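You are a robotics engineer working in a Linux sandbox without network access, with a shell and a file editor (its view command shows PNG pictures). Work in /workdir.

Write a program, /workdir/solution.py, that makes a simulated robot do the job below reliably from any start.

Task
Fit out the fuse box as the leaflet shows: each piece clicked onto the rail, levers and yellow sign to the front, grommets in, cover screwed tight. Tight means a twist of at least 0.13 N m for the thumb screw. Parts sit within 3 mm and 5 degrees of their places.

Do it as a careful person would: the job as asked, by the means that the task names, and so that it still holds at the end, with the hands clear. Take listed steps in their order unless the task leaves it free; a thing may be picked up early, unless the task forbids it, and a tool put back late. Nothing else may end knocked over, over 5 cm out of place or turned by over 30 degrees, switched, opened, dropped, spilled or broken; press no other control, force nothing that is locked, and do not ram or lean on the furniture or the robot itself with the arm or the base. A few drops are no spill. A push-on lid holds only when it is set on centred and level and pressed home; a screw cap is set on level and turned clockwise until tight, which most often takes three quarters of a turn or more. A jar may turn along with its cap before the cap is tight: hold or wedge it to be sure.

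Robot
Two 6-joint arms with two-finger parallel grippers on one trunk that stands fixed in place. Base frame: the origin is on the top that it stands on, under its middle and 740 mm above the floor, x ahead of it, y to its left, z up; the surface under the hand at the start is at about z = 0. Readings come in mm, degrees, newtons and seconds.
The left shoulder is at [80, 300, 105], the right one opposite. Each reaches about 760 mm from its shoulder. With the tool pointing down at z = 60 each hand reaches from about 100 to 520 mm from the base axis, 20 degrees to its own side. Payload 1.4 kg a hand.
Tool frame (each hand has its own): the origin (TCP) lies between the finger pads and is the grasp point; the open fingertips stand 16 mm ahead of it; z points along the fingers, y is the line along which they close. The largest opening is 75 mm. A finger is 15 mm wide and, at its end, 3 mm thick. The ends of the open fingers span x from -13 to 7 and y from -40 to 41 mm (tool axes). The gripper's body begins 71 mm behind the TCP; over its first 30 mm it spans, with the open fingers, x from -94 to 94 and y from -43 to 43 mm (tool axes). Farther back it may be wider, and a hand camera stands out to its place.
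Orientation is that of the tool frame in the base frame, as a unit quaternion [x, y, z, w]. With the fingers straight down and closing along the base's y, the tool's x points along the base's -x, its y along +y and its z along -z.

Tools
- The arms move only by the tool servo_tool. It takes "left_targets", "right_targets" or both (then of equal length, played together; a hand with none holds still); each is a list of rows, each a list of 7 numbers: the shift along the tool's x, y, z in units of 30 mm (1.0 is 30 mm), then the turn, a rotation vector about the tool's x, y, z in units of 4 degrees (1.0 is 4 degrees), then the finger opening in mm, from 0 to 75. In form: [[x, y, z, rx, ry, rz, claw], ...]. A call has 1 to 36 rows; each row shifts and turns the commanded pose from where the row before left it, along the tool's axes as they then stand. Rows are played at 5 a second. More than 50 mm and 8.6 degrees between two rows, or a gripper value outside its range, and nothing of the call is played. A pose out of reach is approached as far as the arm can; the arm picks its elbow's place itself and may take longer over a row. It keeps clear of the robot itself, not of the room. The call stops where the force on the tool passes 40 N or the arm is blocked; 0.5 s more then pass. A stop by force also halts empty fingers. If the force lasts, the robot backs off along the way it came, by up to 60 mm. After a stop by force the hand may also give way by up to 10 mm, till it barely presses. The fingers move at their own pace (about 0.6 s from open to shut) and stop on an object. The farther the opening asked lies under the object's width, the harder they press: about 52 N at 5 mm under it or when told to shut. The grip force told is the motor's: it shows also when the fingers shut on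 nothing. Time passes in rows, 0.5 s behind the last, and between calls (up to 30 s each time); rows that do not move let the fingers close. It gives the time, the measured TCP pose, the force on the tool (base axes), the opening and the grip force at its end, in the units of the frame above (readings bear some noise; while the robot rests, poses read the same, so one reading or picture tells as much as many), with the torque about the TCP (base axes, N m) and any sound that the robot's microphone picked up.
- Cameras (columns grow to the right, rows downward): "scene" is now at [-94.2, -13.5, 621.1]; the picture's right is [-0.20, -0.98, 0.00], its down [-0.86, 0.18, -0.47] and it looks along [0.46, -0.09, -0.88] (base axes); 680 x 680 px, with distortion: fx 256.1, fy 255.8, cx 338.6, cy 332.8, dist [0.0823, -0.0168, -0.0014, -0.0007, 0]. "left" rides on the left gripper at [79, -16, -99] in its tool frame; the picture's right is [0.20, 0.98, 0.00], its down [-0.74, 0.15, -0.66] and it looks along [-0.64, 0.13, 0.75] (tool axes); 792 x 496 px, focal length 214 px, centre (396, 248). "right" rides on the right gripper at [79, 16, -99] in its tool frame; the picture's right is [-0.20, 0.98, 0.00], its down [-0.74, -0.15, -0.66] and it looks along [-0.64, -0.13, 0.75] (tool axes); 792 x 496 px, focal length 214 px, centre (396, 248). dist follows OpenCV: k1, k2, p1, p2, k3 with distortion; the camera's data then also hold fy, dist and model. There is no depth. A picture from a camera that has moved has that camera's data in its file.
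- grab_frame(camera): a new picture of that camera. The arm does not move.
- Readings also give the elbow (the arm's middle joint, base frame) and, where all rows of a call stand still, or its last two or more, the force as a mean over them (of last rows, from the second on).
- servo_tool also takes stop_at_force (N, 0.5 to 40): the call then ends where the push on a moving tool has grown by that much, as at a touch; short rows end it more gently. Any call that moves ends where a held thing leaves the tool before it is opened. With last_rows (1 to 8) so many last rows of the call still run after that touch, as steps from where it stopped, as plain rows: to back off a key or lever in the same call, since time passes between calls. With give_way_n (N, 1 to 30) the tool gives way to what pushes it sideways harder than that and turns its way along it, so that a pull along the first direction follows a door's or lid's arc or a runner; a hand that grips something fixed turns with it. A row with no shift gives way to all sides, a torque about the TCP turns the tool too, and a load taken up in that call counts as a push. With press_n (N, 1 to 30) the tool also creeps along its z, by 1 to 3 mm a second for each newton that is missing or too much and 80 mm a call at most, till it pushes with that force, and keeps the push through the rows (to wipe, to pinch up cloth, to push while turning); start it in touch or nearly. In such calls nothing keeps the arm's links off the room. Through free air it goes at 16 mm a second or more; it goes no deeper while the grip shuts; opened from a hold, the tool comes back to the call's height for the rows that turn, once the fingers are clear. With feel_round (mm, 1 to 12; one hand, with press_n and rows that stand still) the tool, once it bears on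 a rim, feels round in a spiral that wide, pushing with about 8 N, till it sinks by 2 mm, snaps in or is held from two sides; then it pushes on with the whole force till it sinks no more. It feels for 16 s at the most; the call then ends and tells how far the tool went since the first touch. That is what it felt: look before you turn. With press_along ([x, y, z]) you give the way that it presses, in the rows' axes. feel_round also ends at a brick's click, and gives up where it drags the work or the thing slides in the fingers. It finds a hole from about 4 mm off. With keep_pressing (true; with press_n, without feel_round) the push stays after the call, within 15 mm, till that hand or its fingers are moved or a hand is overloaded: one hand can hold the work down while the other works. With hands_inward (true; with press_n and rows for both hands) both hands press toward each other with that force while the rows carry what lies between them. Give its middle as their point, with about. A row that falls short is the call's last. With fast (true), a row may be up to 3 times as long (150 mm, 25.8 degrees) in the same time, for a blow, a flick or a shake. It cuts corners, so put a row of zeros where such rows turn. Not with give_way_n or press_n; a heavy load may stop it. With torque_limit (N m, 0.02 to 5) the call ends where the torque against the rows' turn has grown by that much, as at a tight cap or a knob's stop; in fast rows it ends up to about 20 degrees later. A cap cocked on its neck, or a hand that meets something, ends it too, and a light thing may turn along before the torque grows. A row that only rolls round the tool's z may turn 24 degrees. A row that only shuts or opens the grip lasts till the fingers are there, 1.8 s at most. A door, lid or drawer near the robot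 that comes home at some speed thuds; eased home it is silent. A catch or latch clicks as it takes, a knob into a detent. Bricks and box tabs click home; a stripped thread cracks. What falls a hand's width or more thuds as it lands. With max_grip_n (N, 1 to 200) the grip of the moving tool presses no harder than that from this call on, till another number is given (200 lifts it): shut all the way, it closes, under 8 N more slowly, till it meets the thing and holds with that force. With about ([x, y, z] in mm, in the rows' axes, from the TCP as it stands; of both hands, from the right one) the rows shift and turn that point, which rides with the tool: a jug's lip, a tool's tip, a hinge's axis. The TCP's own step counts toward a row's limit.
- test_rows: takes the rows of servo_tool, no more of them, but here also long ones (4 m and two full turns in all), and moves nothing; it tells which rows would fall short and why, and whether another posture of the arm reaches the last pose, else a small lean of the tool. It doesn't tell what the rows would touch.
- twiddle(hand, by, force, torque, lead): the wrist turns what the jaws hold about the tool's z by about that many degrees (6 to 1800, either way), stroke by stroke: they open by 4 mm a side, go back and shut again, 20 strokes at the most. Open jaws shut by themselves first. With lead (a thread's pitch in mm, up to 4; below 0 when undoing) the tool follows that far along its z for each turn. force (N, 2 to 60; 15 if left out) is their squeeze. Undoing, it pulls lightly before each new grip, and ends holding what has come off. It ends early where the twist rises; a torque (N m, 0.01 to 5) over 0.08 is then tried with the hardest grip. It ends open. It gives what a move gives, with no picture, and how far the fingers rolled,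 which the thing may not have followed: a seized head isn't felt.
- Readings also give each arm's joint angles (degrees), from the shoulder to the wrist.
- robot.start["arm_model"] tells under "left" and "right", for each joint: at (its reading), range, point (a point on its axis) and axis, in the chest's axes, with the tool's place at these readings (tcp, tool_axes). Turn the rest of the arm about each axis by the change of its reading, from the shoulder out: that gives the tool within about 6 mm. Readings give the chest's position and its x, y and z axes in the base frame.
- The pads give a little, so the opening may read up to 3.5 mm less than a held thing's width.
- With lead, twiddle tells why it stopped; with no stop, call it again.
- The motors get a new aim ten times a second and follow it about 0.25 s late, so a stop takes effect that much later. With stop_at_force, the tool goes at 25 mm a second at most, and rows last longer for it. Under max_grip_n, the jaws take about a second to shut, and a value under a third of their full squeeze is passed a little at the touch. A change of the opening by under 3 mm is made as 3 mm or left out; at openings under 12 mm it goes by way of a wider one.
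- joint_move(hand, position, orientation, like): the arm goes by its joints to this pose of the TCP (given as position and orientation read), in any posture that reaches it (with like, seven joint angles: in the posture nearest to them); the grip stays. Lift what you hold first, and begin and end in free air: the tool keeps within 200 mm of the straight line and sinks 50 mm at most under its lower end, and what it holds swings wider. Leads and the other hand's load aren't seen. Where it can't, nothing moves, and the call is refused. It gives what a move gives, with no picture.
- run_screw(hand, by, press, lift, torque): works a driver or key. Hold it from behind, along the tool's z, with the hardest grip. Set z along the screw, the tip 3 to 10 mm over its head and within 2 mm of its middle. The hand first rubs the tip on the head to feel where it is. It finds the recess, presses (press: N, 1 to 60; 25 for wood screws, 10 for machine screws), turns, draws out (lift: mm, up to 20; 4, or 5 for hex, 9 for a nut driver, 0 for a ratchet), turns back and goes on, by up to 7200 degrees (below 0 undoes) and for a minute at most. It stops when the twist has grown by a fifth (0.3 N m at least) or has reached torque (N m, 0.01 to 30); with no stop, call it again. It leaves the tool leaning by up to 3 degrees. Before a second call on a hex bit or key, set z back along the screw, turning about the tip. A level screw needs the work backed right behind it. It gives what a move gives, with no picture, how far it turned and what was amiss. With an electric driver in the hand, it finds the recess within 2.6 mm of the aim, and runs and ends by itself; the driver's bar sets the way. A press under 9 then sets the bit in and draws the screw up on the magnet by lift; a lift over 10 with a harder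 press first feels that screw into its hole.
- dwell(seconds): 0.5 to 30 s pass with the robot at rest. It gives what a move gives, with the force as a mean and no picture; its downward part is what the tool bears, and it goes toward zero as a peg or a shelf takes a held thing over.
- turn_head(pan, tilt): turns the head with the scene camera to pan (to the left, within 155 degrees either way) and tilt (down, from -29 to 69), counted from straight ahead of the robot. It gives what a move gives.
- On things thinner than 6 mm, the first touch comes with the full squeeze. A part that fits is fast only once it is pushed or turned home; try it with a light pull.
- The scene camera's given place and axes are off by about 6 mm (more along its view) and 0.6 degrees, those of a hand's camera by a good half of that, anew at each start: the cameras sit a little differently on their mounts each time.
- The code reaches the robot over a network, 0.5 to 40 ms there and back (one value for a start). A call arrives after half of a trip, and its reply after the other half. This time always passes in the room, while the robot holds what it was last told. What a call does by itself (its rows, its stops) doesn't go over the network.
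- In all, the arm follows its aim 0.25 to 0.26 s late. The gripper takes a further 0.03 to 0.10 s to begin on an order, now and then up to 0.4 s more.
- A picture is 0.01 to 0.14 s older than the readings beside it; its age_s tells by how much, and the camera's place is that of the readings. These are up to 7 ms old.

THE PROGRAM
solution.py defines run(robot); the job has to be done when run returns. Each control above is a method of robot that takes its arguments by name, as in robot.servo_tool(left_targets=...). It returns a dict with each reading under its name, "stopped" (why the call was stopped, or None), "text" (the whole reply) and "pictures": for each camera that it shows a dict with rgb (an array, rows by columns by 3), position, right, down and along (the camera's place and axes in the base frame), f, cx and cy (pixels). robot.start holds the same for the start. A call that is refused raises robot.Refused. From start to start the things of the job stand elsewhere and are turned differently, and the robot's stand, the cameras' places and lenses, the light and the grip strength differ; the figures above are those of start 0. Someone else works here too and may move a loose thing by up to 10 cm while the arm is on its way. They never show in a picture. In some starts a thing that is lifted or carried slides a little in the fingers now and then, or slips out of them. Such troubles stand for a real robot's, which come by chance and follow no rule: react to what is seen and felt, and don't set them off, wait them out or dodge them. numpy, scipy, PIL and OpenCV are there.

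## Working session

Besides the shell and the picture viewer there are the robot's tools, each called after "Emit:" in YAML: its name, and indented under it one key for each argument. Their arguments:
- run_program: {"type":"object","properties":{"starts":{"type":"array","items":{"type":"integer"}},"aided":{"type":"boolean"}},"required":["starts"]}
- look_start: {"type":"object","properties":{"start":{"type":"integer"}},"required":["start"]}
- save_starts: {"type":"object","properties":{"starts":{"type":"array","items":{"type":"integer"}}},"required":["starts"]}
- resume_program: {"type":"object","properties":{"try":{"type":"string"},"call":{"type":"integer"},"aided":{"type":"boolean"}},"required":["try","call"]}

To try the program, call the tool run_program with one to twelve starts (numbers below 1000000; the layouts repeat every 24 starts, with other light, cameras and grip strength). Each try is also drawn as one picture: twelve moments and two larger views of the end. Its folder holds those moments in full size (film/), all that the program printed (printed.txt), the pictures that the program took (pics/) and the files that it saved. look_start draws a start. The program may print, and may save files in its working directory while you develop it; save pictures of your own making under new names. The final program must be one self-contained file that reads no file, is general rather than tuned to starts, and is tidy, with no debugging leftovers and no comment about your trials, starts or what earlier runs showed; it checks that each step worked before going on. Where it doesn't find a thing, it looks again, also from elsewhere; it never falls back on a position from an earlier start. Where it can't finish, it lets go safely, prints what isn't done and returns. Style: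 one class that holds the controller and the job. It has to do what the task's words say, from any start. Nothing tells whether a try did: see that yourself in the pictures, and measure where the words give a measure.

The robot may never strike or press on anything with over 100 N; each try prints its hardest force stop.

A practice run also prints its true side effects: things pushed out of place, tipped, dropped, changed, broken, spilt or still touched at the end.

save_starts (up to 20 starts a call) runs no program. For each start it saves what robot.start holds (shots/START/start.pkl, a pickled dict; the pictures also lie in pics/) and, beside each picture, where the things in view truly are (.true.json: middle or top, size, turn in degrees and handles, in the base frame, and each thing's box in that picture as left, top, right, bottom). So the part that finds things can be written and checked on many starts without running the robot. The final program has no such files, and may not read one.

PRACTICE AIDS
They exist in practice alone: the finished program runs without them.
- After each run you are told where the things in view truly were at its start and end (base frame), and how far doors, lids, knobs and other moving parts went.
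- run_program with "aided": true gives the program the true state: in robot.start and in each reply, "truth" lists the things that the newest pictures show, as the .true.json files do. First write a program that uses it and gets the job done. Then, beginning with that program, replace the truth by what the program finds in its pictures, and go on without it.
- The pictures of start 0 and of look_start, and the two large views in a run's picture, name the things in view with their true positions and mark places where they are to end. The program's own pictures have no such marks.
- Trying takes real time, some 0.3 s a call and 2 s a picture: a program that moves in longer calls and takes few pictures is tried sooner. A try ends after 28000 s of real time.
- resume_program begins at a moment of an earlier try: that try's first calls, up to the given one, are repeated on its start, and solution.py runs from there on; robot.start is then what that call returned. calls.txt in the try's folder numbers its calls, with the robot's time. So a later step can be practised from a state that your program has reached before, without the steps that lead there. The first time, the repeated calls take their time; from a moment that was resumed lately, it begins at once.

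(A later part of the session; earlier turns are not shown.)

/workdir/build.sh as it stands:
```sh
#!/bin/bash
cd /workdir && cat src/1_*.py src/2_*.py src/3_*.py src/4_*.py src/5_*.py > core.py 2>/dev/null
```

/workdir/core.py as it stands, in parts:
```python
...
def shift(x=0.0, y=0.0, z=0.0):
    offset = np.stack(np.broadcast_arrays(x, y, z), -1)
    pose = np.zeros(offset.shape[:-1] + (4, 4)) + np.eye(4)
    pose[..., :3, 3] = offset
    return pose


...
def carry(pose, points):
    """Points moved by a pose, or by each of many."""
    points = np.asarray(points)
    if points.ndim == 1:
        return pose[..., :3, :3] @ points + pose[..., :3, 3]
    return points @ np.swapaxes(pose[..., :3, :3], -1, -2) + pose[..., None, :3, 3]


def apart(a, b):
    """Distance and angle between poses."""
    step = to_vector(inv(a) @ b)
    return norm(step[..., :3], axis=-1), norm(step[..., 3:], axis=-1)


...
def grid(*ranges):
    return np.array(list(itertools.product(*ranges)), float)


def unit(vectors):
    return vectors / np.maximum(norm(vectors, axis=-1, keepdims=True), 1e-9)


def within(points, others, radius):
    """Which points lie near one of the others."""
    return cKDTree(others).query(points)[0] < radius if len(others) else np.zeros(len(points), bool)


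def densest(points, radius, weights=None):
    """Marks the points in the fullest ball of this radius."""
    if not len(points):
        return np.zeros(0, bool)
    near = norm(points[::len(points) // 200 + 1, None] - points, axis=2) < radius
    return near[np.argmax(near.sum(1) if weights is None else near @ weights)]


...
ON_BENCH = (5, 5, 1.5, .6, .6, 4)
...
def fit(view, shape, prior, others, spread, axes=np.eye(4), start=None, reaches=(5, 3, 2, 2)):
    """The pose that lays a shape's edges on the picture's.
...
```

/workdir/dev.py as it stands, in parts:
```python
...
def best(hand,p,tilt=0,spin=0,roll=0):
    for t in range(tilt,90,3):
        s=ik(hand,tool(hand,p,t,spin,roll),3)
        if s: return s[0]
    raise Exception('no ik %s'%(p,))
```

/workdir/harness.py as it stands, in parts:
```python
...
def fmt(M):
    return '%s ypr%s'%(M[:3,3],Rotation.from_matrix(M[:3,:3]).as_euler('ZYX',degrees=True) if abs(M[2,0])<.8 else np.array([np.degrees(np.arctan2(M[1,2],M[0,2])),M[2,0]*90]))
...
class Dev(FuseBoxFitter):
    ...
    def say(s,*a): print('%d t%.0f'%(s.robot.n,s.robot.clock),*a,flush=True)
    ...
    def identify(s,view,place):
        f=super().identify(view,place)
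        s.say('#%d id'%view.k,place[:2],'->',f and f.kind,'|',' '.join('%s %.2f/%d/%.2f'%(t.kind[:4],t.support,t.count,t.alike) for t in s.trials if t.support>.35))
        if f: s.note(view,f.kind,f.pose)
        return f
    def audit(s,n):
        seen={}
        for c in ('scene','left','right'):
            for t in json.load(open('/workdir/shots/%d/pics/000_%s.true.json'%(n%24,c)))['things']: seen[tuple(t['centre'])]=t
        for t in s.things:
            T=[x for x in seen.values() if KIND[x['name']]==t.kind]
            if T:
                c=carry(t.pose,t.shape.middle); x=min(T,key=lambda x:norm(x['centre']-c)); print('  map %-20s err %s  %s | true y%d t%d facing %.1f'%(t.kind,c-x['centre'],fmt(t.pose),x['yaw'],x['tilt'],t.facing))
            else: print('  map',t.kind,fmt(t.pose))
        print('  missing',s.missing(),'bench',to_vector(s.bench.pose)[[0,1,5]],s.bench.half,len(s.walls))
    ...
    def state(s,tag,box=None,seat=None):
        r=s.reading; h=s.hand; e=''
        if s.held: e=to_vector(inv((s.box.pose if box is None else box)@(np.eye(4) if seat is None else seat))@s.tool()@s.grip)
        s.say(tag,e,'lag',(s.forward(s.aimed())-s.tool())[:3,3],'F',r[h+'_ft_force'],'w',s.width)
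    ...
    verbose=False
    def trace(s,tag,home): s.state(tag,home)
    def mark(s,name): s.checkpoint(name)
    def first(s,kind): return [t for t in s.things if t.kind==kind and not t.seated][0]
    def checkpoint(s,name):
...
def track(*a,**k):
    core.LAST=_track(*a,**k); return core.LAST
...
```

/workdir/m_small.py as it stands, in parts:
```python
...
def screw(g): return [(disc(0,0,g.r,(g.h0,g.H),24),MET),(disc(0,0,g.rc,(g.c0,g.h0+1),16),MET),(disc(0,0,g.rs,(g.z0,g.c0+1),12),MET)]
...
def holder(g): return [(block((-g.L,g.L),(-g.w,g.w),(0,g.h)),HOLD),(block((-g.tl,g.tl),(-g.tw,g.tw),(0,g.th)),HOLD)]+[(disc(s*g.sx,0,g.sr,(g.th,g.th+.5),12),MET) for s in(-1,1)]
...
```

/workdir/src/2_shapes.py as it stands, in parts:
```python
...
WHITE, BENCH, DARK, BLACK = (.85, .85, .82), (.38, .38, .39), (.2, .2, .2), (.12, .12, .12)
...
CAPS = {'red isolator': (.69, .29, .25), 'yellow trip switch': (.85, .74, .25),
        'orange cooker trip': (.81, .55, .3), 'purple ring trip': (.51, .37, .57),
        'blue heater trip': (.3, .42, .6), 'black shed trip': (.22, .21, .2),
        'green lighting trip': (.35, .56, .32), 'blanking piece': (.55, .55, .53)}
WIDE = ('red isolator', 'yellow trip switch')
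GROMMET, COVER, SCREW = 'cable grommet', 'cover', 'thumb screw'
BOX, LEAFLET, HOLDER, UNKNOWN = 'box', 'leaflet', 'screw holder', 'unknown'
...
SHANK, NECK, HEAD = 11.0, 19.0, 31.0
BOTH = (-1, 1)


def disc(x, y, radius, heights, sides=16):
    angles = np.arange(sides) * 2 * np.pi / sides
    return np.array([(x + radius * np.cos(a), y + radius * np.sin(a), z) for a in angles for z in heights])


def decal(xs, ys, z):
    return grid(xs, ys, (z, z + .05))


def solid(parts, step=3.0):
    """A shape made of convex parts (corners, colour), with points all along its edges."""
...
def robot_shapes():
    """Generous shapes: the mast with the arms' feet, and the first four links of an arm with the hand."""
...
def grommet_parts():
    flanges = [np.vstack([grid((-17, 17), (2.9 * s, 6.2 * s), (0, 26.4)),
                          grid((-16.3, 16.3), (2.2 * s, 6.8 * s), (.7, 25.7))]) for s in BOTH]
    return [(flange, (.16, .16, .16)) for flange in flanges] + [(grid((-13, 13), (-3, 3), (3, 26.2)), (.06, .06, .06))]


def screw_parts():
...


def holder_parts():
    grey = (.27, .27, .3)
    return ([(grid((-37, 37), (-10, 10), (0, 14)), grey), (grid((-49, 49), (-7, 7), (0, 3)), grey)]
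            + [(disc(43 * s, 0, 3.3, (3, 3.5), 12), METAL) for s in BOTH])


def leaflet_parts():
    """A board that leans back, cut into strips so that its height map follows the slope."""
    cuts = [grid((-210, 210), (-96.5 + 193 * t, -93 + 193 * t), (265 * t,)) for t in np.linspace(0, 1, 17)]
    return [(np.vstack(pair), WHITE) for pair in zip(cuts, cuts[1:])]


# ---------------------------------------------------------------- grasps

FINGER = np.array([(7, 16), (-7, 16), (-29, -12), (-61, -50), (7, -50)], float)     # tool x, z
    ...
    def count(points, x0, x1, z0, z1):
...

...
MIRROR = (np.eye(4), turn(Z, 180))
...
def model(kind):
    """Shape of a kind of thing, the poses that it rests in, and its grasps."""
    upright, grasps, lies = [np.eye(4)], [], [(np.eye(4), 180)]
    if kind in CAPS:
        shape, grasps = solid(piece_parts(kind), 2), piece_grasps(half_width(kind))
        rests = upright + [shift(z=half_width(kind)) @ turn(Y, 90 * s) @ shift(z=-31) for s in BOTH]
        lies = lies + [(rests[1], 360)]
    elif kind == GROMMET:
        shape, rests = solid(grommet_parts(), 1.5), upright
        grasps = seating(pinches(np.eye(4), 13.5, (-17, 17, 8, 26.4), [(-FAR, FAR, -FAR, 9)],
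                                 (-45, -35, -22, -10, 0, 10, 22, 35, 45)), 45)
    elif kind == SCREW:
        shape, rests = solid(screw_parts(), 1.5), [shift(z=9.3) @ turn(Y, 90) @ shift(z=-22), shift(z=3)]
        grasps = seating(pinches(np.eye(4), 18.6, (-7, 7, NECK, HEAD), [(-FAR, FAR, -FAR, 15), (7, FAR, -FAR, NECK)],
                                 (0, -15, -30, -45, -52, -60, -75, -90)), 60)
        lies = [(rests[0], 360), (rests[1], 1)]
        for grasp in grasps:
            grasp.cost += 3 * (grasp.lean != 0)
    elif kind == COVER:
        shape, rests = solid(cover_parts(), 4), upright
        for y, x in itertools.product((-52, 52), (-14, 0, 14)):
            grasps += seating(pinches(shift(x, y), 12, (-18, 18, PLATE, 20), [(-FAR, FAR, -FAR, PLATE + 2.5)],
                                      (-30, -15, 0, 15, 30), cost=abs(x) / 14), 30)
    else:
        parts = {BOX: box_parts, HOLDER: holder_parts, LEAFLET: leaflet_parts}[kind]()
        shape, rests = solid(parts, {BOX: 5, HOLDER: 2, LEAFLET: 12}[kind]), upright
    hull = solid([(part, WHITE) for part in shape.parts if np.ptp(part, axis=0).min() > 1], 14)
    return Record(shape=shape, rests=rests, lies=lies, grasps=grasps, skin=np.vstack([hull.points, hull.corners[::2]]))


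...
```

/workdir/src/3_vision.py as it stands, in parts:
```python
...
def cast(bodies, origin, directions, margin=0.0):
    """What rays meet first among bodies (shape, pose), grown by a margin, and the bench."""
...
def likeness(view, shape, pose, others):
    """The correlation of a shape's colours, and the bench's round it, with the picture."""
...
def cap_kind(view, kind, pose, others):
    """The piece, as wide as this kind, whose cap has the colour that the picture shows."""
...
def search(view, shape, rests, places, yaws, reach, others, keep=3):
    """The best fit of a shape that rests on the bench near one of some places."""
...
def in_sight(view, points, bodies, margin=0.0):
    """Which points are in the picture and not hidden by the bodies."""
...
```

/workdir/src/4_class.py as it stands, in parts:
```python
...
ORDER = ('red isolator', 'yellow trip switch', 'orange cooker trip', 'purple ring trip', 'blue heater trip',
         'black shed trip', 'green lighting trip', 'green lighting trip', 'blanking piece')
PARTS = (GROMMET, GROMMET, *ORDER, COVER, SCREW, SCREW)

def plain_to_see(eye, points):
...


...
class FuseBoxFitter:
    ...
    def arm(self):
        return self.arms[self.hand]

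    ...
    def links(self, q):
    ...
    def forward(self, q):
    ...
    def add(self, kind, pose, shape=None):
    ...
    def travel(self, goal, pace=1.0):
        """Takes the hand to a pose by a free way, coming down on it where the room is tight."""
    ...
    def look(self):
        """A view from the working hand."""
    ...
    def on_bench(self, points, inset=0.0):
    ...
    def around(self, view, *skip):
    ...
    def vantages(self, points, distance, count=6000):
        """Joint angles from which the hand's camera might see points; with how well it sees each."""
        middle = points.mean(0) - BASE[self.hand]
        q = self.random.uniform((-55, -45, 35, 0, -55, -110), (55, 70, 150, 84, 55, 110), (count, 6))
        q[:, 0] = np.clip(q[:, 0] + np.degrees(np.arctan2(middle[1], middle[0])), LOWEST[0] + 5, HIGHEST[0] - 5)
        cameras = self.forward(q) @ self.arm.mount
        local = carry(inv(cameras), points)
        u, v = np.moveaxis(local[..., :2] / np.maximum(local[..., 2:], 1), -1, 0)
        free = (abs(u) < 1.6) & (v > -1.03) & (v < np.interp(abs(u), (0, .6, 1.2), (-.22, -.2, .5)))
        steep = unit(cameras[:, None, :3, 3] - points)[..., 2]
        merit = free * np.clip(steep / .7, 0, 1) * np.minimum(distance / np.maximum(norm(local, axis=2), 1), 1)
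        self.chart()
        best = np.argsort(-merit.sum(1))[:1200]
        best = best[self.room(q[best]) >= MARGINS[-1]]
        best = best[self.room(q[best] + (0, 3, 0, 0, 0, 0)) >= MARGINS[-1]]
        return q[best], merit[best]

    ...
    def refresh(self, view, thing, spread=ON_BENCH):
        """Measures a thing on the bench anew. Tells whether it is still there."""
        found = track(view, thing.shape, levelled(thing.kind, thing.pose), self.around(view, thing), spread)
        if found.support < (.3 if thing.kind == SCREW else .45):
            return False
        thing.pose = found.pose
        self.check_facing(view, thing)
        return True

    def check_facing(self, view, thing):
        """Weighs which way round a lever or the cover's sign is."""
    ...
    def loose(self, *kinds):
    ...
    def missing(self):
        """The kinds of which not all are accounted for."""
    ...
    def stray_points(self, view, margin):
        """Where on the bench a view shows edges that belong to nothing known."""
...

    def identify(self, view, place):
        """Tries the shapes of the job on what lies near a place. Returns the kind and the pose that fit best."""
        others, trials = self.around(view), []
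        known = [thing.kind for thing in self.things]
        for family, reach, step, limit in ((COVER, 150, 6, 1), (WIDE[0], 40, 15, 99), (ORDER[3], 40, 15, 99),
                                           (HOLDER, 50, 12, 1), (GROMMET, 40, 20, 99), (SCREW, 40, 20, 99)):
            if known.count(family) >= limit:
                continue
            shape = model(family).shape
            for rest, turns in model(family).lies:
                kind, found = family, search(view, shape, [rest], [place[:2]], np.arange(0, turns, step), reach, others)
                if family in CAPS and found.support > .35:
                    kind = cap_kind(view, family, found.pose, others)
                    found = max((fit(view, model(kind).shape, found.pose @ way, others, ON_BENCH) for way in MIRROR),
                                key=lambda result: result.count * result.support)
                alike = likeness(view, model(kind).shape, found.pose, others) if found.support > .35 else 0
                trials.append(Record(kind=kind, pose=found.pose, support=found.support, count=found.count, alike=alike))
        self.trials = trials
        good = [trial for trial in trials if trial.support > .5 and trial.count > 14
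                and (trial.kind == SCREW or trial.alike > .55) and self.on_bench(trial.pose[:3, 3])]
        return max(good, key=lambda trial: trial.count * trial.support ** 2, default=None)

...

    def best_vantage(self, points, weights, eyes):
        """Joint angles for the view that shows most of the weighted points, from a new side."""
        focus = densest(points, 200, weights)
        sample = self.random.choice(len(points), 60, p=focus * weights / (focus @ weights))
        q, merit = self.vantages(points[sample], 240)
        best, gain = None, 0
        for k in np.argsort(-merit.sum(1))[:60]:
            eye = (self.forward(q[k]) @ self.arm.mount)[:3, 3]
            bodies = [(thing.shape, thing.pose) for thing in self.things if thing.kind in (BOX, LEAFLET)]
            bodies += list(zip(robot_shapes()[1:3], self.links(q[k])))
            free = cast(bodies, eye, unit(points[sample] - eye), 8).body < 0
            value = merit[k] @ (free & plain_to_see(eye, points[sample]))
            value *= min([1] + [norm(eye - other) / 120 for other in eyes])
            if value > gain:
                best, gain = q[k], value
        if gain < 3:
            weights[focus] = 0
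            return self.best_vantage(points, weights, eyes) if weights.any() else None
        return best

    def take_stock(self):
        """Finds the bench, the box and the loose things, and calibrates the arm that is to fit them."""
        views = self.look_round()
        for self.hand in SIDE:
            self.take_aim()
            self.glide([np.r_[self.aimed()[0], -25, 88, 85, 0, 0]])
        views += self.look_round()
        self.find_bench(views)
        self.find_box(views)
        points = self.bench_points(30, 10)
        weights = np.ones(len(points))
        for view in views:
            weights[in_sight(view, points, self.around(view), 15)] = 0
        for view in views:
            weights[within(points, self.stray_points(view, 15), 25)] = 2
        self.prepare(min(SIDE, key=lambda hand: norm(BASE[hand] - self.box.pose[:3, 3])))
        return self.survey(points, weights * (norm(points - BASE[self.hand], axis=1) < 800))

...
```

View /workdir/v/a.png

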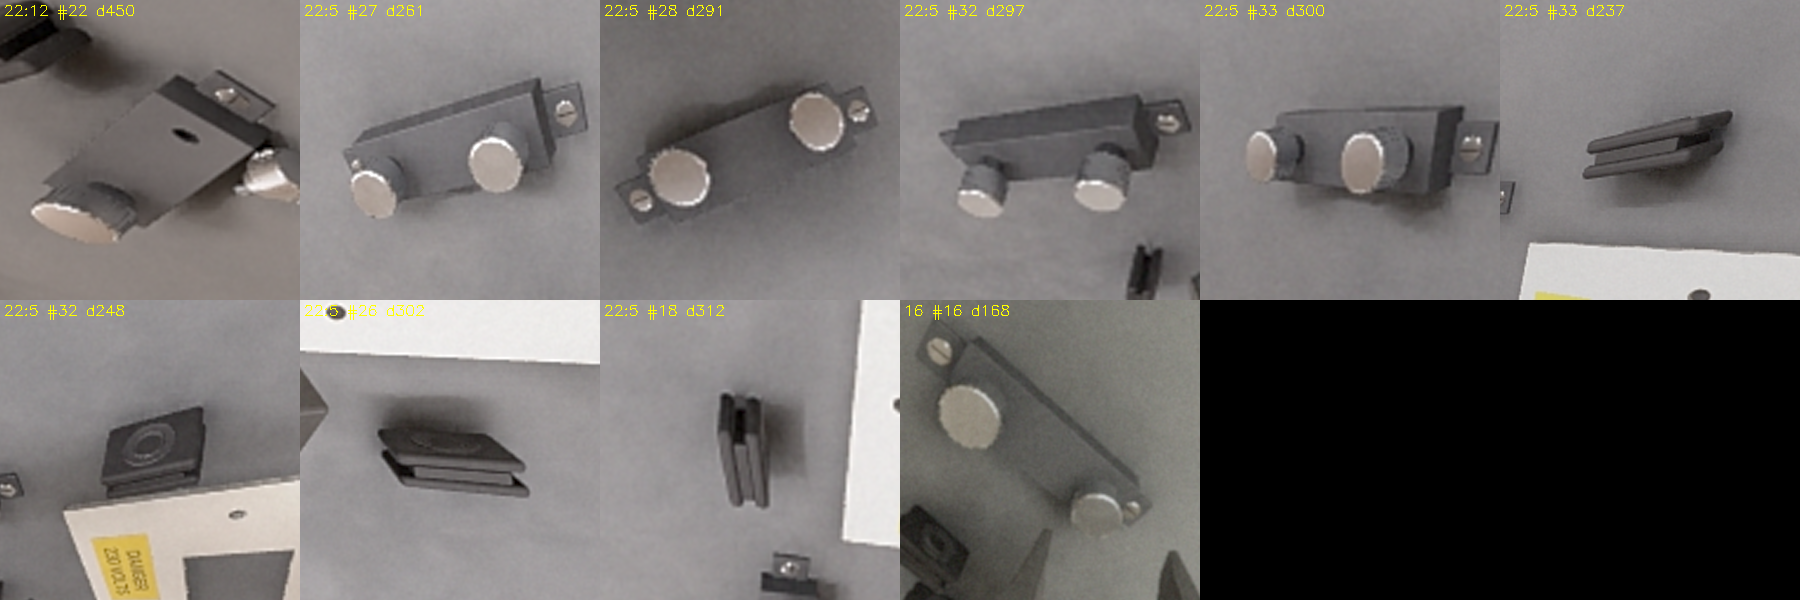

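```bash
cd /workdir; python - <<'E'
s=open('src/2_shapes.py').read()
a=s.index("def holder_parts"); b=s.index("def leaflet_parts")
s=s[:a]+'''def holder_parts():
    grey = (.31, .31, .32)
    return ([(grid((-37, 37), (-10, 10), (0, 14)), grey), (grid((-49, 49), (-7, 7), (0, 3)), grey)]
            + [(disc(43 * s, 0, 3.3, (3, 3.5), 12), (.6, .58, .56)) for s in BOTH]
            + [(disc(*stand[:2, 3], 2.7, (14, 14.05), 10), BLACK) for stand in STANDS])


@functools.lru_cache
def loaded_holder(screws):
    return solid(holder_parts() + [(carry(stand, corners), colour) for stand in STANDS[:screws]
                                   for corners, colour in screw_parts()], 2)


'''+s[b:]
s=s.replace("BOTH = (-1, 1)\n","BOTH = (-1, 1)\nSTANDS = shift((-27, 27), 0, 3)     # of the screws in their holder\n")
s=s.replace('''    return [(flange, (.16, .16, .16)) for flange in flanges] + [(grid((-13, 13), (-3, 3), (3, 26.2)), (.06, .06, .06))]''','''    rubber = (.18, .18, .18)
    return [(flange, rubber) for flange in flanges] + [(grid((-13, 13), (-3, 3), (3, 26.2)), (.06, .06, .06)),
                                                       (decal((-12.9, 12.9), (-2, 2), 26.2), rubber)]''')
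s=s.replace("lies = [(rests[0], 360), (rests[1], 1)]","lies = [(rests[0], 360)]")
open('src/2_shapes.py','w').write(s)
s=open('src/4_class.py').read()
a=s.index("    def identify("); b=s.index("    def best_vantage(")
s=s[:a]+'''    def surplus(self, thing):
        return thing.kind in PARTS and [other.kind for other in self.things].count(thing.kind) > PARTS.count(thing.kind)

    def identify(self, view, points):
        """Tries the shapes of the job on what shows these stray edges. Returns the kind and pose that fit best."""
        others, known = self.around(view), [thing.kind for thing in self.things]
        guesses = [(kind, model(kind).shape, *lie) for kind in (WIDE[0], ORDER[3], GROMMET, SCREW)
                   + (COVER,) * (COVER not in known) for lie in model(kind).lies]
        if HOLDER not in known:
            guesses += [(HOLDER, loaded_holder(screws), np.eye(4), 360 if screws == 1 else 180) for screws in range(3)]
        trials, sight = [], unit(points - view.pose[:3, 3])
        for kind, shape, rest, turns in guesses:
            yaws = np.arange(0, turns, min(20, 800 / shape.radius))
            found = search(view, shape, [rest], [points.mean(0)[:2]], yaws, max(35, .9 * shape.radius), others)
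            if found.support < .4:
                continue
            if kind in CAPS:
                kind = cap_kind(view, kind, found.pose, others)
                shape = model(kind).shape
                found = max((fit(view, shape, found.pose @ way, others, ON_BENCH) for way in MIRROR),
                            key=lambda result: result.count * result.support)
            found.kind, found.alike = kind, likeness(view, shape, found.pose, others)
            found.share = (cast([(shape, found.pose)], view.pose[:3, 3], sight, 4).body == 0).mean()
            trials.append(found)
        self.trials = trials
        good = [trial for trial in trials if trial.count > 25 and trial.share > .3 and trial.support > ENOUGH.get(trial.kind, .62)
                and trial.alike > (.3 if trial.kind in (SCREW, HOLDER) else .55) and self.on_bench(trial.pose[:3, 3])]
        return max(good, key=lambda trial: trial.count * trial.support ** 2, default=None)

    def well_seen(self, view, kind, pose, *skip):
        skin = carry(pose, model(kind).skin)
        skin = skin[skin[:, 2] > .6 * skin[:, 2].max()]
        return plain_to_see(view.pose[:3, 3], skin).all() and in_sight(view, skin, self.around(view, *skip)).mean() > .85

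    def find_standing_screws(self, view):
        shape = model(SCREW).shape
        for pose in (holder.pose @ stand for holder in self.loose(HOLDER) for stand in STANDS):
            taken = any(apart(screw.pose, pose)[0] < 8 for screw in self.loose(SCREW))
            if not taken and self.well_seen(view, SCREW, pose):
                found = track(view, shape, pose, self.around(view), (2, 2, 1, .6, .6, .1))
                self.trials = [Record(kind='stand', support=found.support, count=found.count, alike=likeness(view, shape, found.pose, self.around(view)), share=0)]; self.trace('stand', None)
                if found.support > .45 and found.count > 15:
                    self.add(SCREW, found.pose)

    def scan(self, view):
        """Checks the known things in a view and adds new ones. Returns the points that it can make nothing of."""
        for thing in self.loose(*PARTS, HOLDER):
            if self.well_seen(view, thing.kind, thing.pose, thing) and (self.surplus(thing) or not self.refresh(view, thing)):
                self.things = self.others(thing)
        puzzles = np.zeros((0, 3))
        for _ in range(16):
            self.find_standing_screws(view)
            points = self.stray_points(view, 5)
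            points = points[plain_to_see(view.pose[:3, 3], points) & ~within(points, puzzles, 3)]
            points = points[densest(points, 35)]
            if len(points) < 12:
                break
            found = self.identify(view, points)
            if found:
                self.check_facing(view, self.add(found.kind, found.pose))
            else:
                puzzles = np.vstack([puzzles, points])
        return np.vstack([puzzles] + [carry(thing.pose, thing.shape.middle) for thing in self.loose() if self.surplus(thing)])

    def survey(self, points, weights, wanted=None):
        """Looks at points of the bench until they have been seen well, or a wanted kind of thing has turned up.

        What stays a puzzle from several sides is charted as an unknown obstacle.
        """
        self.things = [thing for thing in self.things
                       if thing.kind != UNKNOWN or not within(thing.shape.middle[None], points[weights > 0], 40)[0]]
        self.surveying, eyes, failures = True, [], np.zeros(len(points))
        while len(eyes) < 18 and (wanted is None or wanted in self.missing()):
            bodies = [(thing.shape, thing.pose) for thing in self.things] + [(shape, np.eye(4)) for shape in robot_shapes()[0]]
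            weights[(cast(bodies, ZENITH, unit(points - ZENITH), 12).body >= 0) & (failures == 0)] = 0
            goal = self.best_vantage(points, weights, eyes)
            if goal is None:
                break
            self.travel(self.forward(goal))
            view = self.look()
            eyes.append(view.pose[:3, 3])
            puzzling = within(points, self.scan(view), 24)
            seen = plain_to_see(eyes[-1], points) & in_sight(view, points, self.around(view, *self.loose()), 5)
            failures = (failures + puzzling) * (puzzling | ~seen)
            weights[:] = np.where(puzzling, np.maximum(8 - 2 * failures, 0), weights * np.where(seen, 0, .97))
        for point in points[failures >= 3]:
            self.add(UNKNOWN, np.eye(4), solid([(disc(*point[:2], 16, (0, 36), 8), DARK)], 99))
        self.surveying = False

'''+s[b:]
a=s.index("    def best_vantage("); b=s.index("    def take_stock(")
s=s[:a]+'''    def best_vantage(self, points, weights, eyes):
        """Joint angles for a view, from a new side, of the place with most weight. Gives up what can't be seen."""
        while True:
            open_points = np.nonzero(weights)[0]
            focus = open_points[densest(points[open_points], 190, weights[open_points])]
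            if weights[focus].sum() < 2.5:
                return None
            targets = points[self.random.choice(focus, 50, p=weights[focus] / weights[focus].sum())]
            q, merit = self.vantages(targets, 230)
            order, values = np.argsort(-merit.sum(1))[:80], []
            for k in order:
                eye = (self.forward(q[k]) @ self.arm.mount)[:3, 3]
                bodies = [(thing.shape, thing.pose) for thing in self.loose(BOX, LEAFLET)]
                bodies += zip(robot_shapes()[1:3], self.links(q[k]))
                free = (cast(bodies, eye, unit(targets - eye), 6).body < 0) & plain_to_see(eye, targets)
                values.append(merit[k] @ free * min([1] + [norm(eye - other) / 100 for other in eyes]))
            if values and max(values) > 5:
                return q[order[np.argmax(values)]]
            weights[focus] = 0

'''+s[b:]
s=s.replace("free = (abs(u) < 1.6) & (v > -1.03)","free = (abs(u) < 1.4) & (v > -.95)")
s=s.replace("        return self.survey(points, weights * (norm","        self.survey(points, weights * (norm")
s=s.replace("PARTS = (GROMMET","ZENITH = np.array([300.0, 0.0, 4500.0])\nENOUGH = {SCREW: .5, HOLDER: .42}       # support that it takes to accept a fit, where it is less than usual\nPARTS = (GROMMET")
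s=s.replace("if found.support < (.3 if thing.kind == SCREW else .45):","if found.support < ENOUGH.get(thing.kind, .62) - .15:")
open('src/4_class.py','w').write(s)
s=open('harness.py').read()
s=s.replace("s.say('#%d id'%view.k,place[:2],","s.say('#%d id'%view.k,place.mean(0)[:2],len(place),")
s=s.replace("'%s %.2f/%d/%.2f'%(t.kind[:4],t.support,t.count,t.alike)","'%s %.2f/%d/%.2f/%.1f'%(t.kind[:4],t.support,t.count,t.alike,t.share)")
s=s.replace("    def trace(s,tag,home): s.state(tag,home)","""    def trace(s,tag,home):
        if tag=='stand': t=s.trials[0]; s.say('  stand %.2f/%d/%.2f'%(t.support,t.count,t.alike))
        else: s.state(tag,home)""")
s=s.replace("print('  map %-20s err %s  %s | true y%d t%d facing %.1f'%(t.kind,c-x['centre'],fmt(t.pose),x['yaw'],x['tilt'],t.facing))","print('  map %-8s err %s %s | y%d t%d f%.1f'%(t.kind[:8],c-x['centre'],fmt(t.pose).split('ypr')[1],x['yaw'],x['tilt'],t.facing))")
s=s.replace("else: print('  map',t.kind,fmt(t.pose))","else: print('  map',t.kind,carry(t.pose,t.shape.middle))")
open('harness.py','w').write(s)
E
./build.sh; sed -i 's/try: p=s.take_stock(); print.*/try: s.take_stock()/' solution.py; cat solution.py
```

```text
import sys
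sys.path.insert(0,'/workdir')
from harness import *
def run(robot):
    s=Dev(robot); n=int(os.getcwd().split('start')[-1])
    try: s.take_stock()
    finally: s.audit(n); s.checkpoint('stock'); print('real',time.time()-s.t0,time.process_time())
```

Emit:
run_program:
  starts: [12,5,20,0]

```text
start 12: the program ran to its end; ended at 262 s after 75 calls; force stops 0; side effects: none; picture: runs/023_start12/film.png
truly, at the start (base frame, mm): cable grommet middle [130.0, -120.0, 13.0], turned -104.0 degrees; cable grommet middle [339.0, -100.0, 13.0], turned -131.0 degrees; fuse box cover middle [356.0, 42.0, 10.0], turned 2.0 degrees; isolator middle [55.0, 502.0, 18.0], turned 175.0 degrees; trip switch middle [410.0, 787.0, 18.0], turned -132.0 degrees; cooker trip middle [52.0, 717.0, 9.0], turned 119.0 degrees; ring trip middle [193.0, 644.0, 9.0], turned 79.0 degrees; heater trip middle [250.0, 552.0, 9.0], turned -172.0 degrees; shed trip middle [171.0, 803.0, 35.0], turned -143.0 degrees; lighting trip middle [369.0, 433.0, 9.0], turned -13.0 degrees; lighting trip middle [388.0, 666.0, 9.0], turned 165.0 degrees; blanking piece middle [367.0, 556.0, 9.0], turned -3.0 degrees; thumb screw middle [194.0, -117.0, 10.0], turned 78.0 degrees; thumb screw middle [170.0, -167.0, 19.0], turned -90.0 degrees; leaflet middle [529.0, 350.0, 133.0], turned -90.0 degrees
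truly, at the end (base frame, mm): cable grommet middle [130.0, -120.0, 13.0], turned -104.0 degrees; cable grommet middle [339.0, -100.0, 13.0], turned -131.0 degrees; fuse box cover middle [356.0, 42.0, 10.0], turned 2.0 degrees; isolator middle [55.0, 502.0, 18.0], turned 175.0 degrees; trip switch middle [410.0, 787.0, 18.0], turned -132.0 degrees; cooker trip middle [52.0, 717.0, 9.0], turned 119.0 degrees; ring trip middle [193.0, 644.0, 9.0], turned 79.0 degrees; shed trip middle [171.0, 803.0, 35.0], turned -143.0 degrees; lighting trip middle [369.0, 433.0, 9.0], turned -13.0 degrees; lighting trip middle [388.0, 666.0, 9.0], turned 165.0 degrees; blanking piece middle [367.0, 556.0, 9.0], turned -3.0 degrees; thumb screw middle [194.0, -117.0, 10.0], turned 78.0 degrees; thumb screw middle [170.0, -167.0, 19.0], turned -90.0 degrees; leaflet middle [536.0, 359.0, 133.0], turned -89.0 degrees
2.6] 13 -> None | 
  map box [241.2 297.6  35.1]
  map leaflet  err [ 5.3  1.6 -0.5] [-89.   0.   0.] | y-90 t0 f0.0
  map cover    err [ 6.4 -1.4 -0.2] [ 2.1 -0.1  0.2] | y2 t0 f6.9
  map screw holder [ 175.3 -139.2    7. ]
  map green li err [ 5.7 -4.   0.1] [-13.3  90. ] | y-13 t90 f1.9
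  map orange c err [ 3.6 -3.6  1.1] [118.9  90. ] | y119 t90 f2.3
  map green li err [ 3.3 -1.6  0.9] [164.3  90. ] | y165 t90 f10.6
  map blue hea err [ 3.5 -1.9  1.4] [-171.7   90. ] | y-172 t90 f3.0
  map purple r err [ 3.9 -2.9  0.7] [78.5 90. ] | y79 t90 f1.8
  map red isol err [ 5.  -2.7  1.2] [174.5  90. ] | y175 t90 f1.9
  map blanking err [ 5.1 -3.1  0.5] [-2.7 90. ] | y-3 t90 f0.0
  map purple r err [-19.3 157.9  25.9] [37.2 -0.   0. ] | y79 t90 f0.0
  map yellow t err [ 4.8 -1.6  0.4] [-132.4   90. ] | y-132 t90 f18.4
  map thumb sc err [ 7.9 -0.7 -0.1] [93.5  0.2 -0. ] | y-90 t0 f0.0
  map cable gr err [ 9.  -2.2 -0.8] [48.5  0.   0. ] | y-131 t0 f0.0
  map cable gr err [ 8.3 -4.3 -0.6] [77.1 -0.2 -0.1] | y-104 t0 f0.0
  map purple r err [ 353.4 -107.1   -0.5] [ 7.2 90. ] | y79 t90 f0.0
  map blanking err [199.5  12.8  21.9] [95.7 -0.2 -0. ] | y-3 t90 f0.0
  map unknown [ 141.5 -107.2   18. ]
  map unknown [ 171.2 -137.    18. ]
  map unknown [ 171.2 -107.2   18. ]
  map unknown [ 200.8 -166.8   18. ]
  map unknown [ 200.8 -137.    18. ]
  map unknown [ 200.8 -107.2   18. ]
  map unknown [200.8 637.7  18. ]
  map unknown [ 230.4 -107.2   18. ]
  map unknown [467.3 131.1  18. ]
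  map unknown [467.3 548.3  18. ]
  map unknown [467.3 578.1  18. ]
  map unknown [496.9 131.1  18. ]
  map unknown [496.9 548.3  18. ]
  map unknown [496.9 578.1  18. ]
  map unknown [526.5 131.1  18. ]
  map unknown [526.5 548.3  18. ]
  map unknown [526.5 578.1  18. ]
  map unknown [556.2 131.1  18. ]
  map unknown [556.2 548.3  18. ]
  map unknown [556.2 578.1  18. ]
  map unknown [585.8 131.1  18. ]
  map unknown [585.8 548.3  18. ]
  map unknown [585.8 578.1  18. ]
  map unknown [615.4 131.1  18. ]
  map unknown [615.4 160.9  18. ]
  map unknown [615.4 190.7  18. ]
  map unknown [615.4 220.5  18. ]
  map unknown [615.4 518.5  18. ]
  map unknown [615.4 548.3  18. ]
  map unknown [615.4 578.1  18. ]
  map unknown [645.  160.9  18. ]
  map unknown [645.  190.7  18. ]
  map unknown [645.  220.5  18. ]
  map unknown [645.  548.3  18. ]
  missing {'black shed trip', 'thumb screw'} bench [260. 295.   0.] [400. 745.] 2
75 t262 CHECKPOINT stock call 75
real 354.090692281723 131.229698704

start 5: the program ran to its end; ended at 306 s after 75 calls; force stops 0; side effects: none; picture: runs/023_start5/film.png
truly, at the start (base frame, mm): cable grommet middle [199.0, -675.0, 13.0], turned -82.0 degrees; cable grommet middle [325.0, -784.0, 13.0], turned -21.0 degrees; fuse box cover middle [386.0, -635.0, 10.0], turned 3.0 degrees; isolator middle [410.0, -367.0, 18.0], turned -177.0 degrees; trip switch middle [409.0, -265.0, 18.0], turned 0.0 degrees; cooker trip middle [114.0, -154.0, 9.0], turned -136.0 degrees; ring trip middle [439.0, 133.0, 9.0], turned 40.0 degrees; heater trip middle [216.0, 141.0, 9.0], turned 74.0 degrees; shed trip middle [288.0, -83.0, 9.0], turned 124.0 degrees; lighting trip middle [322.0, 170.0, 9.0], turned 170.0 degrees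; lighting trip middle [119.0, 9.0, 9.0], turned -80.0 degrees; blanking piece middle [435.0, -40.0, 9.0], turned 113.0 degrees; thumb screw middle [220.0, -763.0, 19.0], turned -90.0 degrees; thumb screw middle [220.0, -817.0, 19.0], turned -90.0 degrees; leaflet middle [568.0, -314.0, 133.0], turned -92.0 degrees
truly, at the end (base frame, mm): cable grommet middle [199.0, -675.0, 13.0], turned -82.0 degrees; cable grommet middle [325.0, -784.0, 13.0], turned -21.0 degrees; fuse box cover middle [386.0, -635.0, 10.0], turned 3.0 degrees; isolator middle [410.0, -367.0, 18.0], turned -177.0 degrees; trip switch middle [409.0, -265.0, 18.0], turned 0.0 degrees; cooker trip middle [114.0, -154.0, 9.0], turned -136.0 degrees; ring trip middle [439.0, 133.0, 9.0], turned 40.0 degrees; heater trip middle [216.0, 141.0, 9.0], turned 74.0 degrees; shed trip middle [288.0, -83.0, 9.0], turned 124.0 degrees; lighting trip middle [322.0, 170.0, 9.0], turned 170.0 degrees; lighting trip middle [119.0, 9.0, 9.0], turned -80.0 degrees; blanking piece middle [435.0, -40.0, 9.0], turned 113.0 degrees; thumb screw middle [220.0, -763.0, 19.0], turned -90.0 degrees; thumb screw middle [220.0, -817.0, 19.0], turned -90.0 degrees; leaflet middle [568.0, -314.0, 133.0], turned -92.0 degrees
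thum 0.50/38/0.57/0.7
  map box [ 287.4 -349.2   35.1]
  map leaflet  err [-40.    5.6  -0.5] [-92.7   0.    0. ] | y-92 t0 f0.0
  map cable gr err [ 2.2 -0.5  0.2] [97.7 -0.1 -0.2] | y-82 t0 f0.0
  map cover    err [4.  1.7 1. ] [ 3.4  0.2 -0.1] | y3 t0 f7.5
  map cable gr err [ 5.1  0.2 -0.3] [158.9  -0.1  -0.1] | y-21 t0 f0.0
  map orange c err [0.2 1.8 0.4] [-136.5   90. ] | y-136 t90 f3.8
  map black sh err [1.6 1.3 0.1] [122.7  90. ] | y124 t90 f10.0
  map blanking err [ 2.9  2.3 -1.1] [112.8  90. ] | y113 t90 f0.0
  map green li err [0.6 1.5 0.7] [-80.3  90. ] | y-80 t90 f4.8
  map purple r err [-0.8 -0.7 -0.6] [39.7 90. ] | y40 t90 f0.1
  map green li err [-0.2 -0.3 -0.7] [168.9  90. ] | y170 t90 f4.0
  map blue hea err [-0.4  0.3 -0.1] [73. 90.] | y74 t90 f1.1
  map red isol err [3.9 2.2 0.8] [-177.9   90. ] | y-177 t90 f4.4
  map yellow t err [0.9 0.5 0.4] [-1.1 90. ] | y0 t90 f0.0
  map screw holder [ 220.9 -794.2    6.9]
  map thumb sc err [ 3.   0.2 -0.5] [91.3  0.1 -0.2] | y-90 t0 f0.0
  map red isol err [113.7 206.   16.9] [-127.3   -0.     0. ] | y-177 t90 f0.0
  map red isol err [204.2 134.6  17. ] [52.4  0.1 -0.1] | y-177 t90 f0.0
  map unknown [ 448.1 -526.4   18. ]
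  map unknown [ 477.7 -526.4   18. ]
  map unknown [ 477.7 -497.    18. ]
  map unknown [ 477.7 -114.8   18. ]
  map unknown [477.7 -85.4  18. ]
  map unknown [ 507.3 -526.4   18. ]
  map unknown [ 507.3 -497.    18. ]
  map unknown [ 507.3 -114.8   18. ]
  map unknown [507.3 -85.4  18. ]
  map unknown [ 536.9 -526.4   18. ]
  map unknown [ 536.9 -114.8   18. ]
  map unknown [536.9 -85.4  18. ]
  map unknown [ 566.5 -526.4   18. ]
  map unknown [ 566.5 -114.8   18. ]
  map unknown [566.5 -85.4  18. ]
  map unknown [ 596.2 -526.4   18. ]
  map unknown [ 596.2 -114.8   18. ]
  map unknown [596.2 -85.4  18. ]
  map unknown [ 625.8 -526.4   18. ]
  map unknown [ 625.8 -114.8   18. ]
  map unknown [625.8 -85.4  18. ]
  map unknown [ 655.4 -526.4   18. ]
  map unknown [ 655.4 -497.    18. ]
  map unknown [ 655.4 -467.6   18. ]
  map unknown [ 655.4 -438.2   18. ]
  map unknown [ 655.4 -173.6   18. ]
  map unknown [ 655.4 -144.2   18. ]
  map unknown [ 655.4 -114.8   18. ]
  map unknown [655.4 -85.4  18. ]
  map unknown [ 685.  -438.2   18. ]
  map unknown [ 685.  -144.2   18. ]
  map unknown [ 685.  -114.8   18. ]
  map unknown [685.  -85.4  18. ]
  missing {'thumb screw'} bench [ 300. -350.    0.] [400. 750.] 2
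75 t306 CHECKPOINT stock call 75
real 435.8164052963257 184.158606686

start 20: the program ran to its end; ended at 274 s after 74 calls; force stops 0; side effects: none; picture: runs/023_start20/film.png
truly, at the start (base frame, mm): cable grommet middle [259.0, -66.0, 13.0], turned -73.0 degrees; cable grommet middle [460.0, -74.0, 13.0], turned -55.0 degrees; fuse box cover middle [372.0, 87.0, 10.0], turned -2.0 degrees; isolator middle [417.0, 662.0, 18.0], turned 58.0 degrees; trip switch middle [397.0, 559.0, 18.0], turned 79.0 degrees; cooker trip middle [280.0, 601.0, 9.0], turned 68.0 degrees; ring trip middle [55.0, 636.0, 9.0], turned 56.0 degrees; heater trip middle [231.0, 723.0, 9.0], turned 70.0 degrees; shed trip middle [412.0, 457.0, 9.0], turned 9.0 degrees; lighting trip middle [440.0, 827.0, 9.0], turned 32.0 degrees; lighting trip middle [158.0, 828.0, 9.0], turned 155.0 degrees; blanking piece middle [329.0, 837.0, 9.0], turned 7.0 degrees; thumb screw middle [92.0, 92.0, 10.0], turned -138.0 degrees; thumb screw middle [176.0, -115.0, 10.0], turned 150.0 degrees; leaflet middle [584.0, 394.0, 133.0], turned -89.0 degrees
truly, at the end (base frame, mm): cable grommet middle [259.0, -66.0, 13.0], turned -73.0 degrees; cable grommet middle [460.0, -74.0, 13.0], turned -55.0 degrees; fuse box cover middle [372.0, 87.0, 10.0], turned -2.0 degrees; isolator middle [417.0, 662.0, 18.0], turned 58.0 degrees; trip switch middle [397.0, 559.0, 18.0], turned 79.0 degrees; cooker trip middle [280.0, 601.0, 9.0], turned 68.0 degrees; ring trip middle [55.0, 636.0, 9.0], turned 56.0 degrees; heater trip middle [231.0, 723.0, 9.0], turned 70.0 degrees; shed trip middle [412.0, 457.0, 9.0], turned 9.0 degrees; lighting trip middle [158.0, 828.0,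 9.0], turned 155.0 degrees; blanking piece middle [329.0, 837.0, 9.0], turned 7.0 degrees; thumb screw middle [92.0, 92.0, 10.0], turned -138.0 degrees; thumb screw middle [176.0, -115.0, 10.0], turned 150.0 degrees; leaflet middle [584.0, 394.0, 133.0], turned -89.0 degrees
.5  0.1] facing 0.7 
72 t264 #34 id [316.9 571. ] 23 -> None | purp 0.53/31/0.23/0.0
72 t264 #34 id [684.2 635. ] 12 -> None | 
74 t274 #35 id [547.2 602.7] 97 -> None | 
74 t274 #35 id [656.3 584.6] 59 -> None | 
74 t274 #35 id [604.3 604.1] 32 -> None | 
74 t274 #35 id [656.4 534.9] 17 -> None | 
74 t274 #35 id [671.  743.6] 15 -> None | 
74 t274 #35 id [504.8 603.4] 13 -> None | 
  map box [275.8 338.9  35.1]
  map leaflet  err [-10.2   2.2  -0.5] [-89.   0.   0.] | y-89 t0 f0.0
  map cover    err [-11.1 -12.7   0.4] [-2.1 -0.   0.3] | y-2 t0 f13.7
  map cable gr err [-12.6 -11.4  -0.1] [105.7  -0.1  -0.1] | y-73 t0 f0.0
  map screw holder [204.9 -99.8   6.7]
  map orange c err [ -9.  -11.5   0. ] [67.5 90. ] | y68 t90 f1.9
  map green li err [-6.8 -8.9 -0.7] [154.3  90. ] | y155 t90 f3.0
  map blue hea err [-7.9 -9.7 -0.2] [68.5 90. ] | y70 t90 f1.0
  map yellow t err [ -8.9 -10.   -1.4] [78. 90.] | y79 t90 f3.4
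  map blanking err [ -7.5 -10.3  -0.4] [  6.4 -90. ] | y7 t90 f0.0
  map thumb sc err [315.  385.   -0.8] [158.5 -90. ] | y-138 t91 f0.0
  map red isol err [ -8.3 -11.6   0.5] [57.4 90. ] | y58 t90 f0.7
  map green li err [ -6.1 -10.4   0.6] [30.4 90. ] | y32 t90 f0.6
  map cable gr err [-11.8 -13.   -0.2] [124.9  -0.   -0. ] | y-55 t0 f0.0
  map unknown [670.7 149.6  18. ]
  map unknown [641.  150.1  18. ]
  map unknown [581.5 151.1  18. ]
  map unknown [551.8 151.6  18. ]
  map unknown [522.1 152.2  18. ]
  map unknown [492.3 152.7  18. ]
  map unknown [462.6 153.2  18. ]
  map unknown [671.2 179.4  18. ]
  map unknown [641.5 179.9  18. ]
  map unknown [611.8 180.4  18. ]
  map unknown [582.  180.9  18. ]
  map unknown [552.3 181.4  18. ]
  map unknown [522.6 181.9  18. ]
  map unknown [492.9 182.5  18. ]
  map unknown [463.1 183.   18. ]
  map unknown [671.7 209.1  18. ]
  map unknown [672.2 238.9  18. ]
  map unknown [702.5 268.2  18. ]
  map unknown [672.8 268.7  18. ]
  map unknown [643.  269.2  18. ]
  map unknown [703. 298.  18.]
  map unknown [673.3 298.5  18. ]
  map unknown [678.  566.6  18. ]
  map unknown [648.2 567.1  18. ]
  map unknown [678.5 596.4  18. ]
  map unknown [648.8 596.9  18. ]
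  map unknown [619.  597.4  18. ]
  map unknown [589.3 597.9  18. ]
  map unknown [559.6 598.5  18. ]
  map unknown [529.9 599.   18. ]
  map unknown [679.  626.2  18. ]
  missing {'black shed trip', 'thumb screw', 'purple ring trip'} bench [450.9 332.2  89. ] [730. 565.] 2
74 t274 CHECKPOINT stock call 74
real 395.90435433387756 166.110567834

start 0: the program ran to its end; ended at 287 s after 75 calls; force stops 0; side effects: none; picture: runs/023_start0/film.png
truly, at the start (base frame, mm): cable grommet middle [707.0, -506.0, 13.0], turned 84.0 degrees; cable grommet middle [775.0, -383.0, 13.0], turned -67.0 degrees; fuse box cover middle [595.0, -380.0, 10.0], turned 44.0 degrees; isolator middle [401.0, -7.0, 18.0], turned 101.0 degrees; trip switch middle [-28.0, 146.0, 18.0], turned -162.0 degrees; cooker trip middle [272.0, -15.0, 35.0], turned 126.0 degrees; ring trip middle [320.0, -329.0, 9.0], turned 114.0 degrees; heater trip middle [236.0, 154.0, 9.0], turned 107.0 degrees; shed trip middle [142.0, -222.0, 9.0], turned 122.0 degrees; lighting trip middle [152.0, 57.0, 9.0], turned -59.0 degrees; lighting trip middle [76.0, -99.0, 9.0], turned 63.0 degrees; blanking piece middle [311.0, 66.0, 9.0], turned 72.0 degrees; thumb screw middle [624.0, -525.0, 19.0], turned -45.0 degrees; thumb screw middle [663.0, -564.0, 19.0], turned -45.0 degrees; leaflet middle [552.0, 57.0, 133.0], turned -45.0 degrees
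truly, at the end (base frame, mm): cable grommet middle [775.0, -383.0, 13.0], turned -67.0 degrees; fuse box cover middle [595.0, -380.0, 10.0], turned 44.0 degrees; isolator middle [401.0, -7.0, 18.0], turned 101.0 degrees; trip switch middle [-28.0, 146.0, 18.0], turned -162.0 degrees; cooker trip middle [272.0, -15.0, 35.0], turned 126.0 degrees; ring trip middle [320.0, -329.0, 9.0], turned 114.0 degrees; heater trip middle [236.0, 154.0, 9.0], turned 107.0 degrees; shed trip middle [142.0, -222.0, 9.0], turned 122.0 degrees; lighting trip middle [152.0, 57.0, 9.0], turned -59.0 degrees; lighting trip middle [76.0, -99.0, 9.0], turned 63.0 degrees; blanking piece middle [311.0, 66.0, 9.0], turned 72.0 degrees; leaflet middle [552.0, 57.0, 133.0], turned -45.0 degrees
moved [ 0.6  0.9  0.7  0.1 -0.6  0.5] facing 5.0 
  map box [ 369.8 -182.7   35.1]
  map leaflet  err [ 7.2  0.3 -0.5] [-49.1   0.    0. ] | y-45 t0 f0.0
  map cover    err [-9.6  4.2  1.7] [44.5  0.2 -0. ] | y44 t0 f5.6
  map screw holder [ 632.3 -539.7    6.9]
  map thumb sc err [-9.4  0.5  0.1] [-44.7  -0.1   0.1] | y-45 t0 f0.0
  map thumb sc err [-10.    0.3  -0.2] [-44.   -0.1   0.1] | y-45 t0 f0.0
  map orange c err [-7.4  4.7 -0.7] [125.9   0.1  -0.1] | y126 t0 f20.0
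  map green li err [-7.7  4.9 -0.2] [62.7 90. ] | y63 t90 f5.0
  map blanking err [-5.8  3.7 -0.2] [72.1 90. ] | y72 t90 f0.0
  map green li err [-9.   4.4  0.2] [-59.4  90. ] | y-59 t90 f3.2
  map black sh err [-9.4  4.8 -0.6] [121.4  90. ] | y122 t90 f1.9
  map purple r err [ 89.7 509.1  -0.4] [ 51.3 -90. ] | y114 t90 f0.0
  map cable gr err [-6.3 -0.5 -1.2] [83.7 -0.  -0.3] | y84 t0 f0.0
  map cable gr err [-5.5  0.3 -0.9] [113.3  -0.1  -0.1] | y-67 t0 f0.0
  map purple r err [-8.3  4.2  0.4] [113.7  90. ] | y114 t90 f2.5
  map red isol err [ 87.4 243.3  -0.3] [-48.  90.] | y101 t90 f0.0
  map yellow t err [-9.2  5.1 -1.3] [-162.9   90. ] | y-162 t90 f1.7
  map red isol err [-6.6  2.1  2.3] [ 99.7 -90. ] | y101 t90 f0.0
  map blue hea err [-9.4  2.9 -0.8] [106.6  90. ] | y107 t90 f2.7
  map purple r err [125.2 546.7  -0.4] [51.3 90. ] | y114 t90 f0.0
  map purple r err [154.9 583.    0.1] [50.1 90. ] | y114 t90 f0.0
  map unknown [ 296.  -338.7   18. ]
  map unknown [ 316.7 -318.    18. ]
  map unknown [378.2  -7.1  18. ]
  map unknown [398.9  13.6  18. ]
  map unknown [419.5  34.3  18. ]
  map unknown [398.8  55.1  18. ]
  map unknown [378.   75.9  18. ]
  map unknown [357.2  96.7  18. ]
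  map unknown [336.4 117.5  18. ]
  map unknown [315.6 138.3  18. ]
  map unknown [461.   34.2  18. ]
  map unknown [440.2  55.   18. ]
  map unknown [419.4  75.8  18. ]
  map unknown [398.7  96.6  18. ]
  map unknown [377.9 117.4  18. ]
  map unknown [357.1 138.2  18. ]
  map unknown [336.3 158.9  18. ]
  map unknown [357.  179.6  18. ]
  map unknown [419.2 158.7  18. ]
  map unknown [398.5 179.5  18. ]
  map unknown [419.1 200.2  18. ]
  map unknown [439.8 220.9  18. ]
  map unknown [481.3 220.8  18. ]
  map unknown [460.5 241.6  18. ]
  map unknown [439.7 262.4  18. ]
  map unknown [502.  241.5  18. ]
  map unknown [481.2 262.3  18. ]
  map unknown [460.4 283.1  18. ]
  missing set() bench [ 388.9 -162.6   45. ] [410. 750.] 2
75 t287 CHECKPOINT stock call 75
real 413.9402012825012 164.807047049
```

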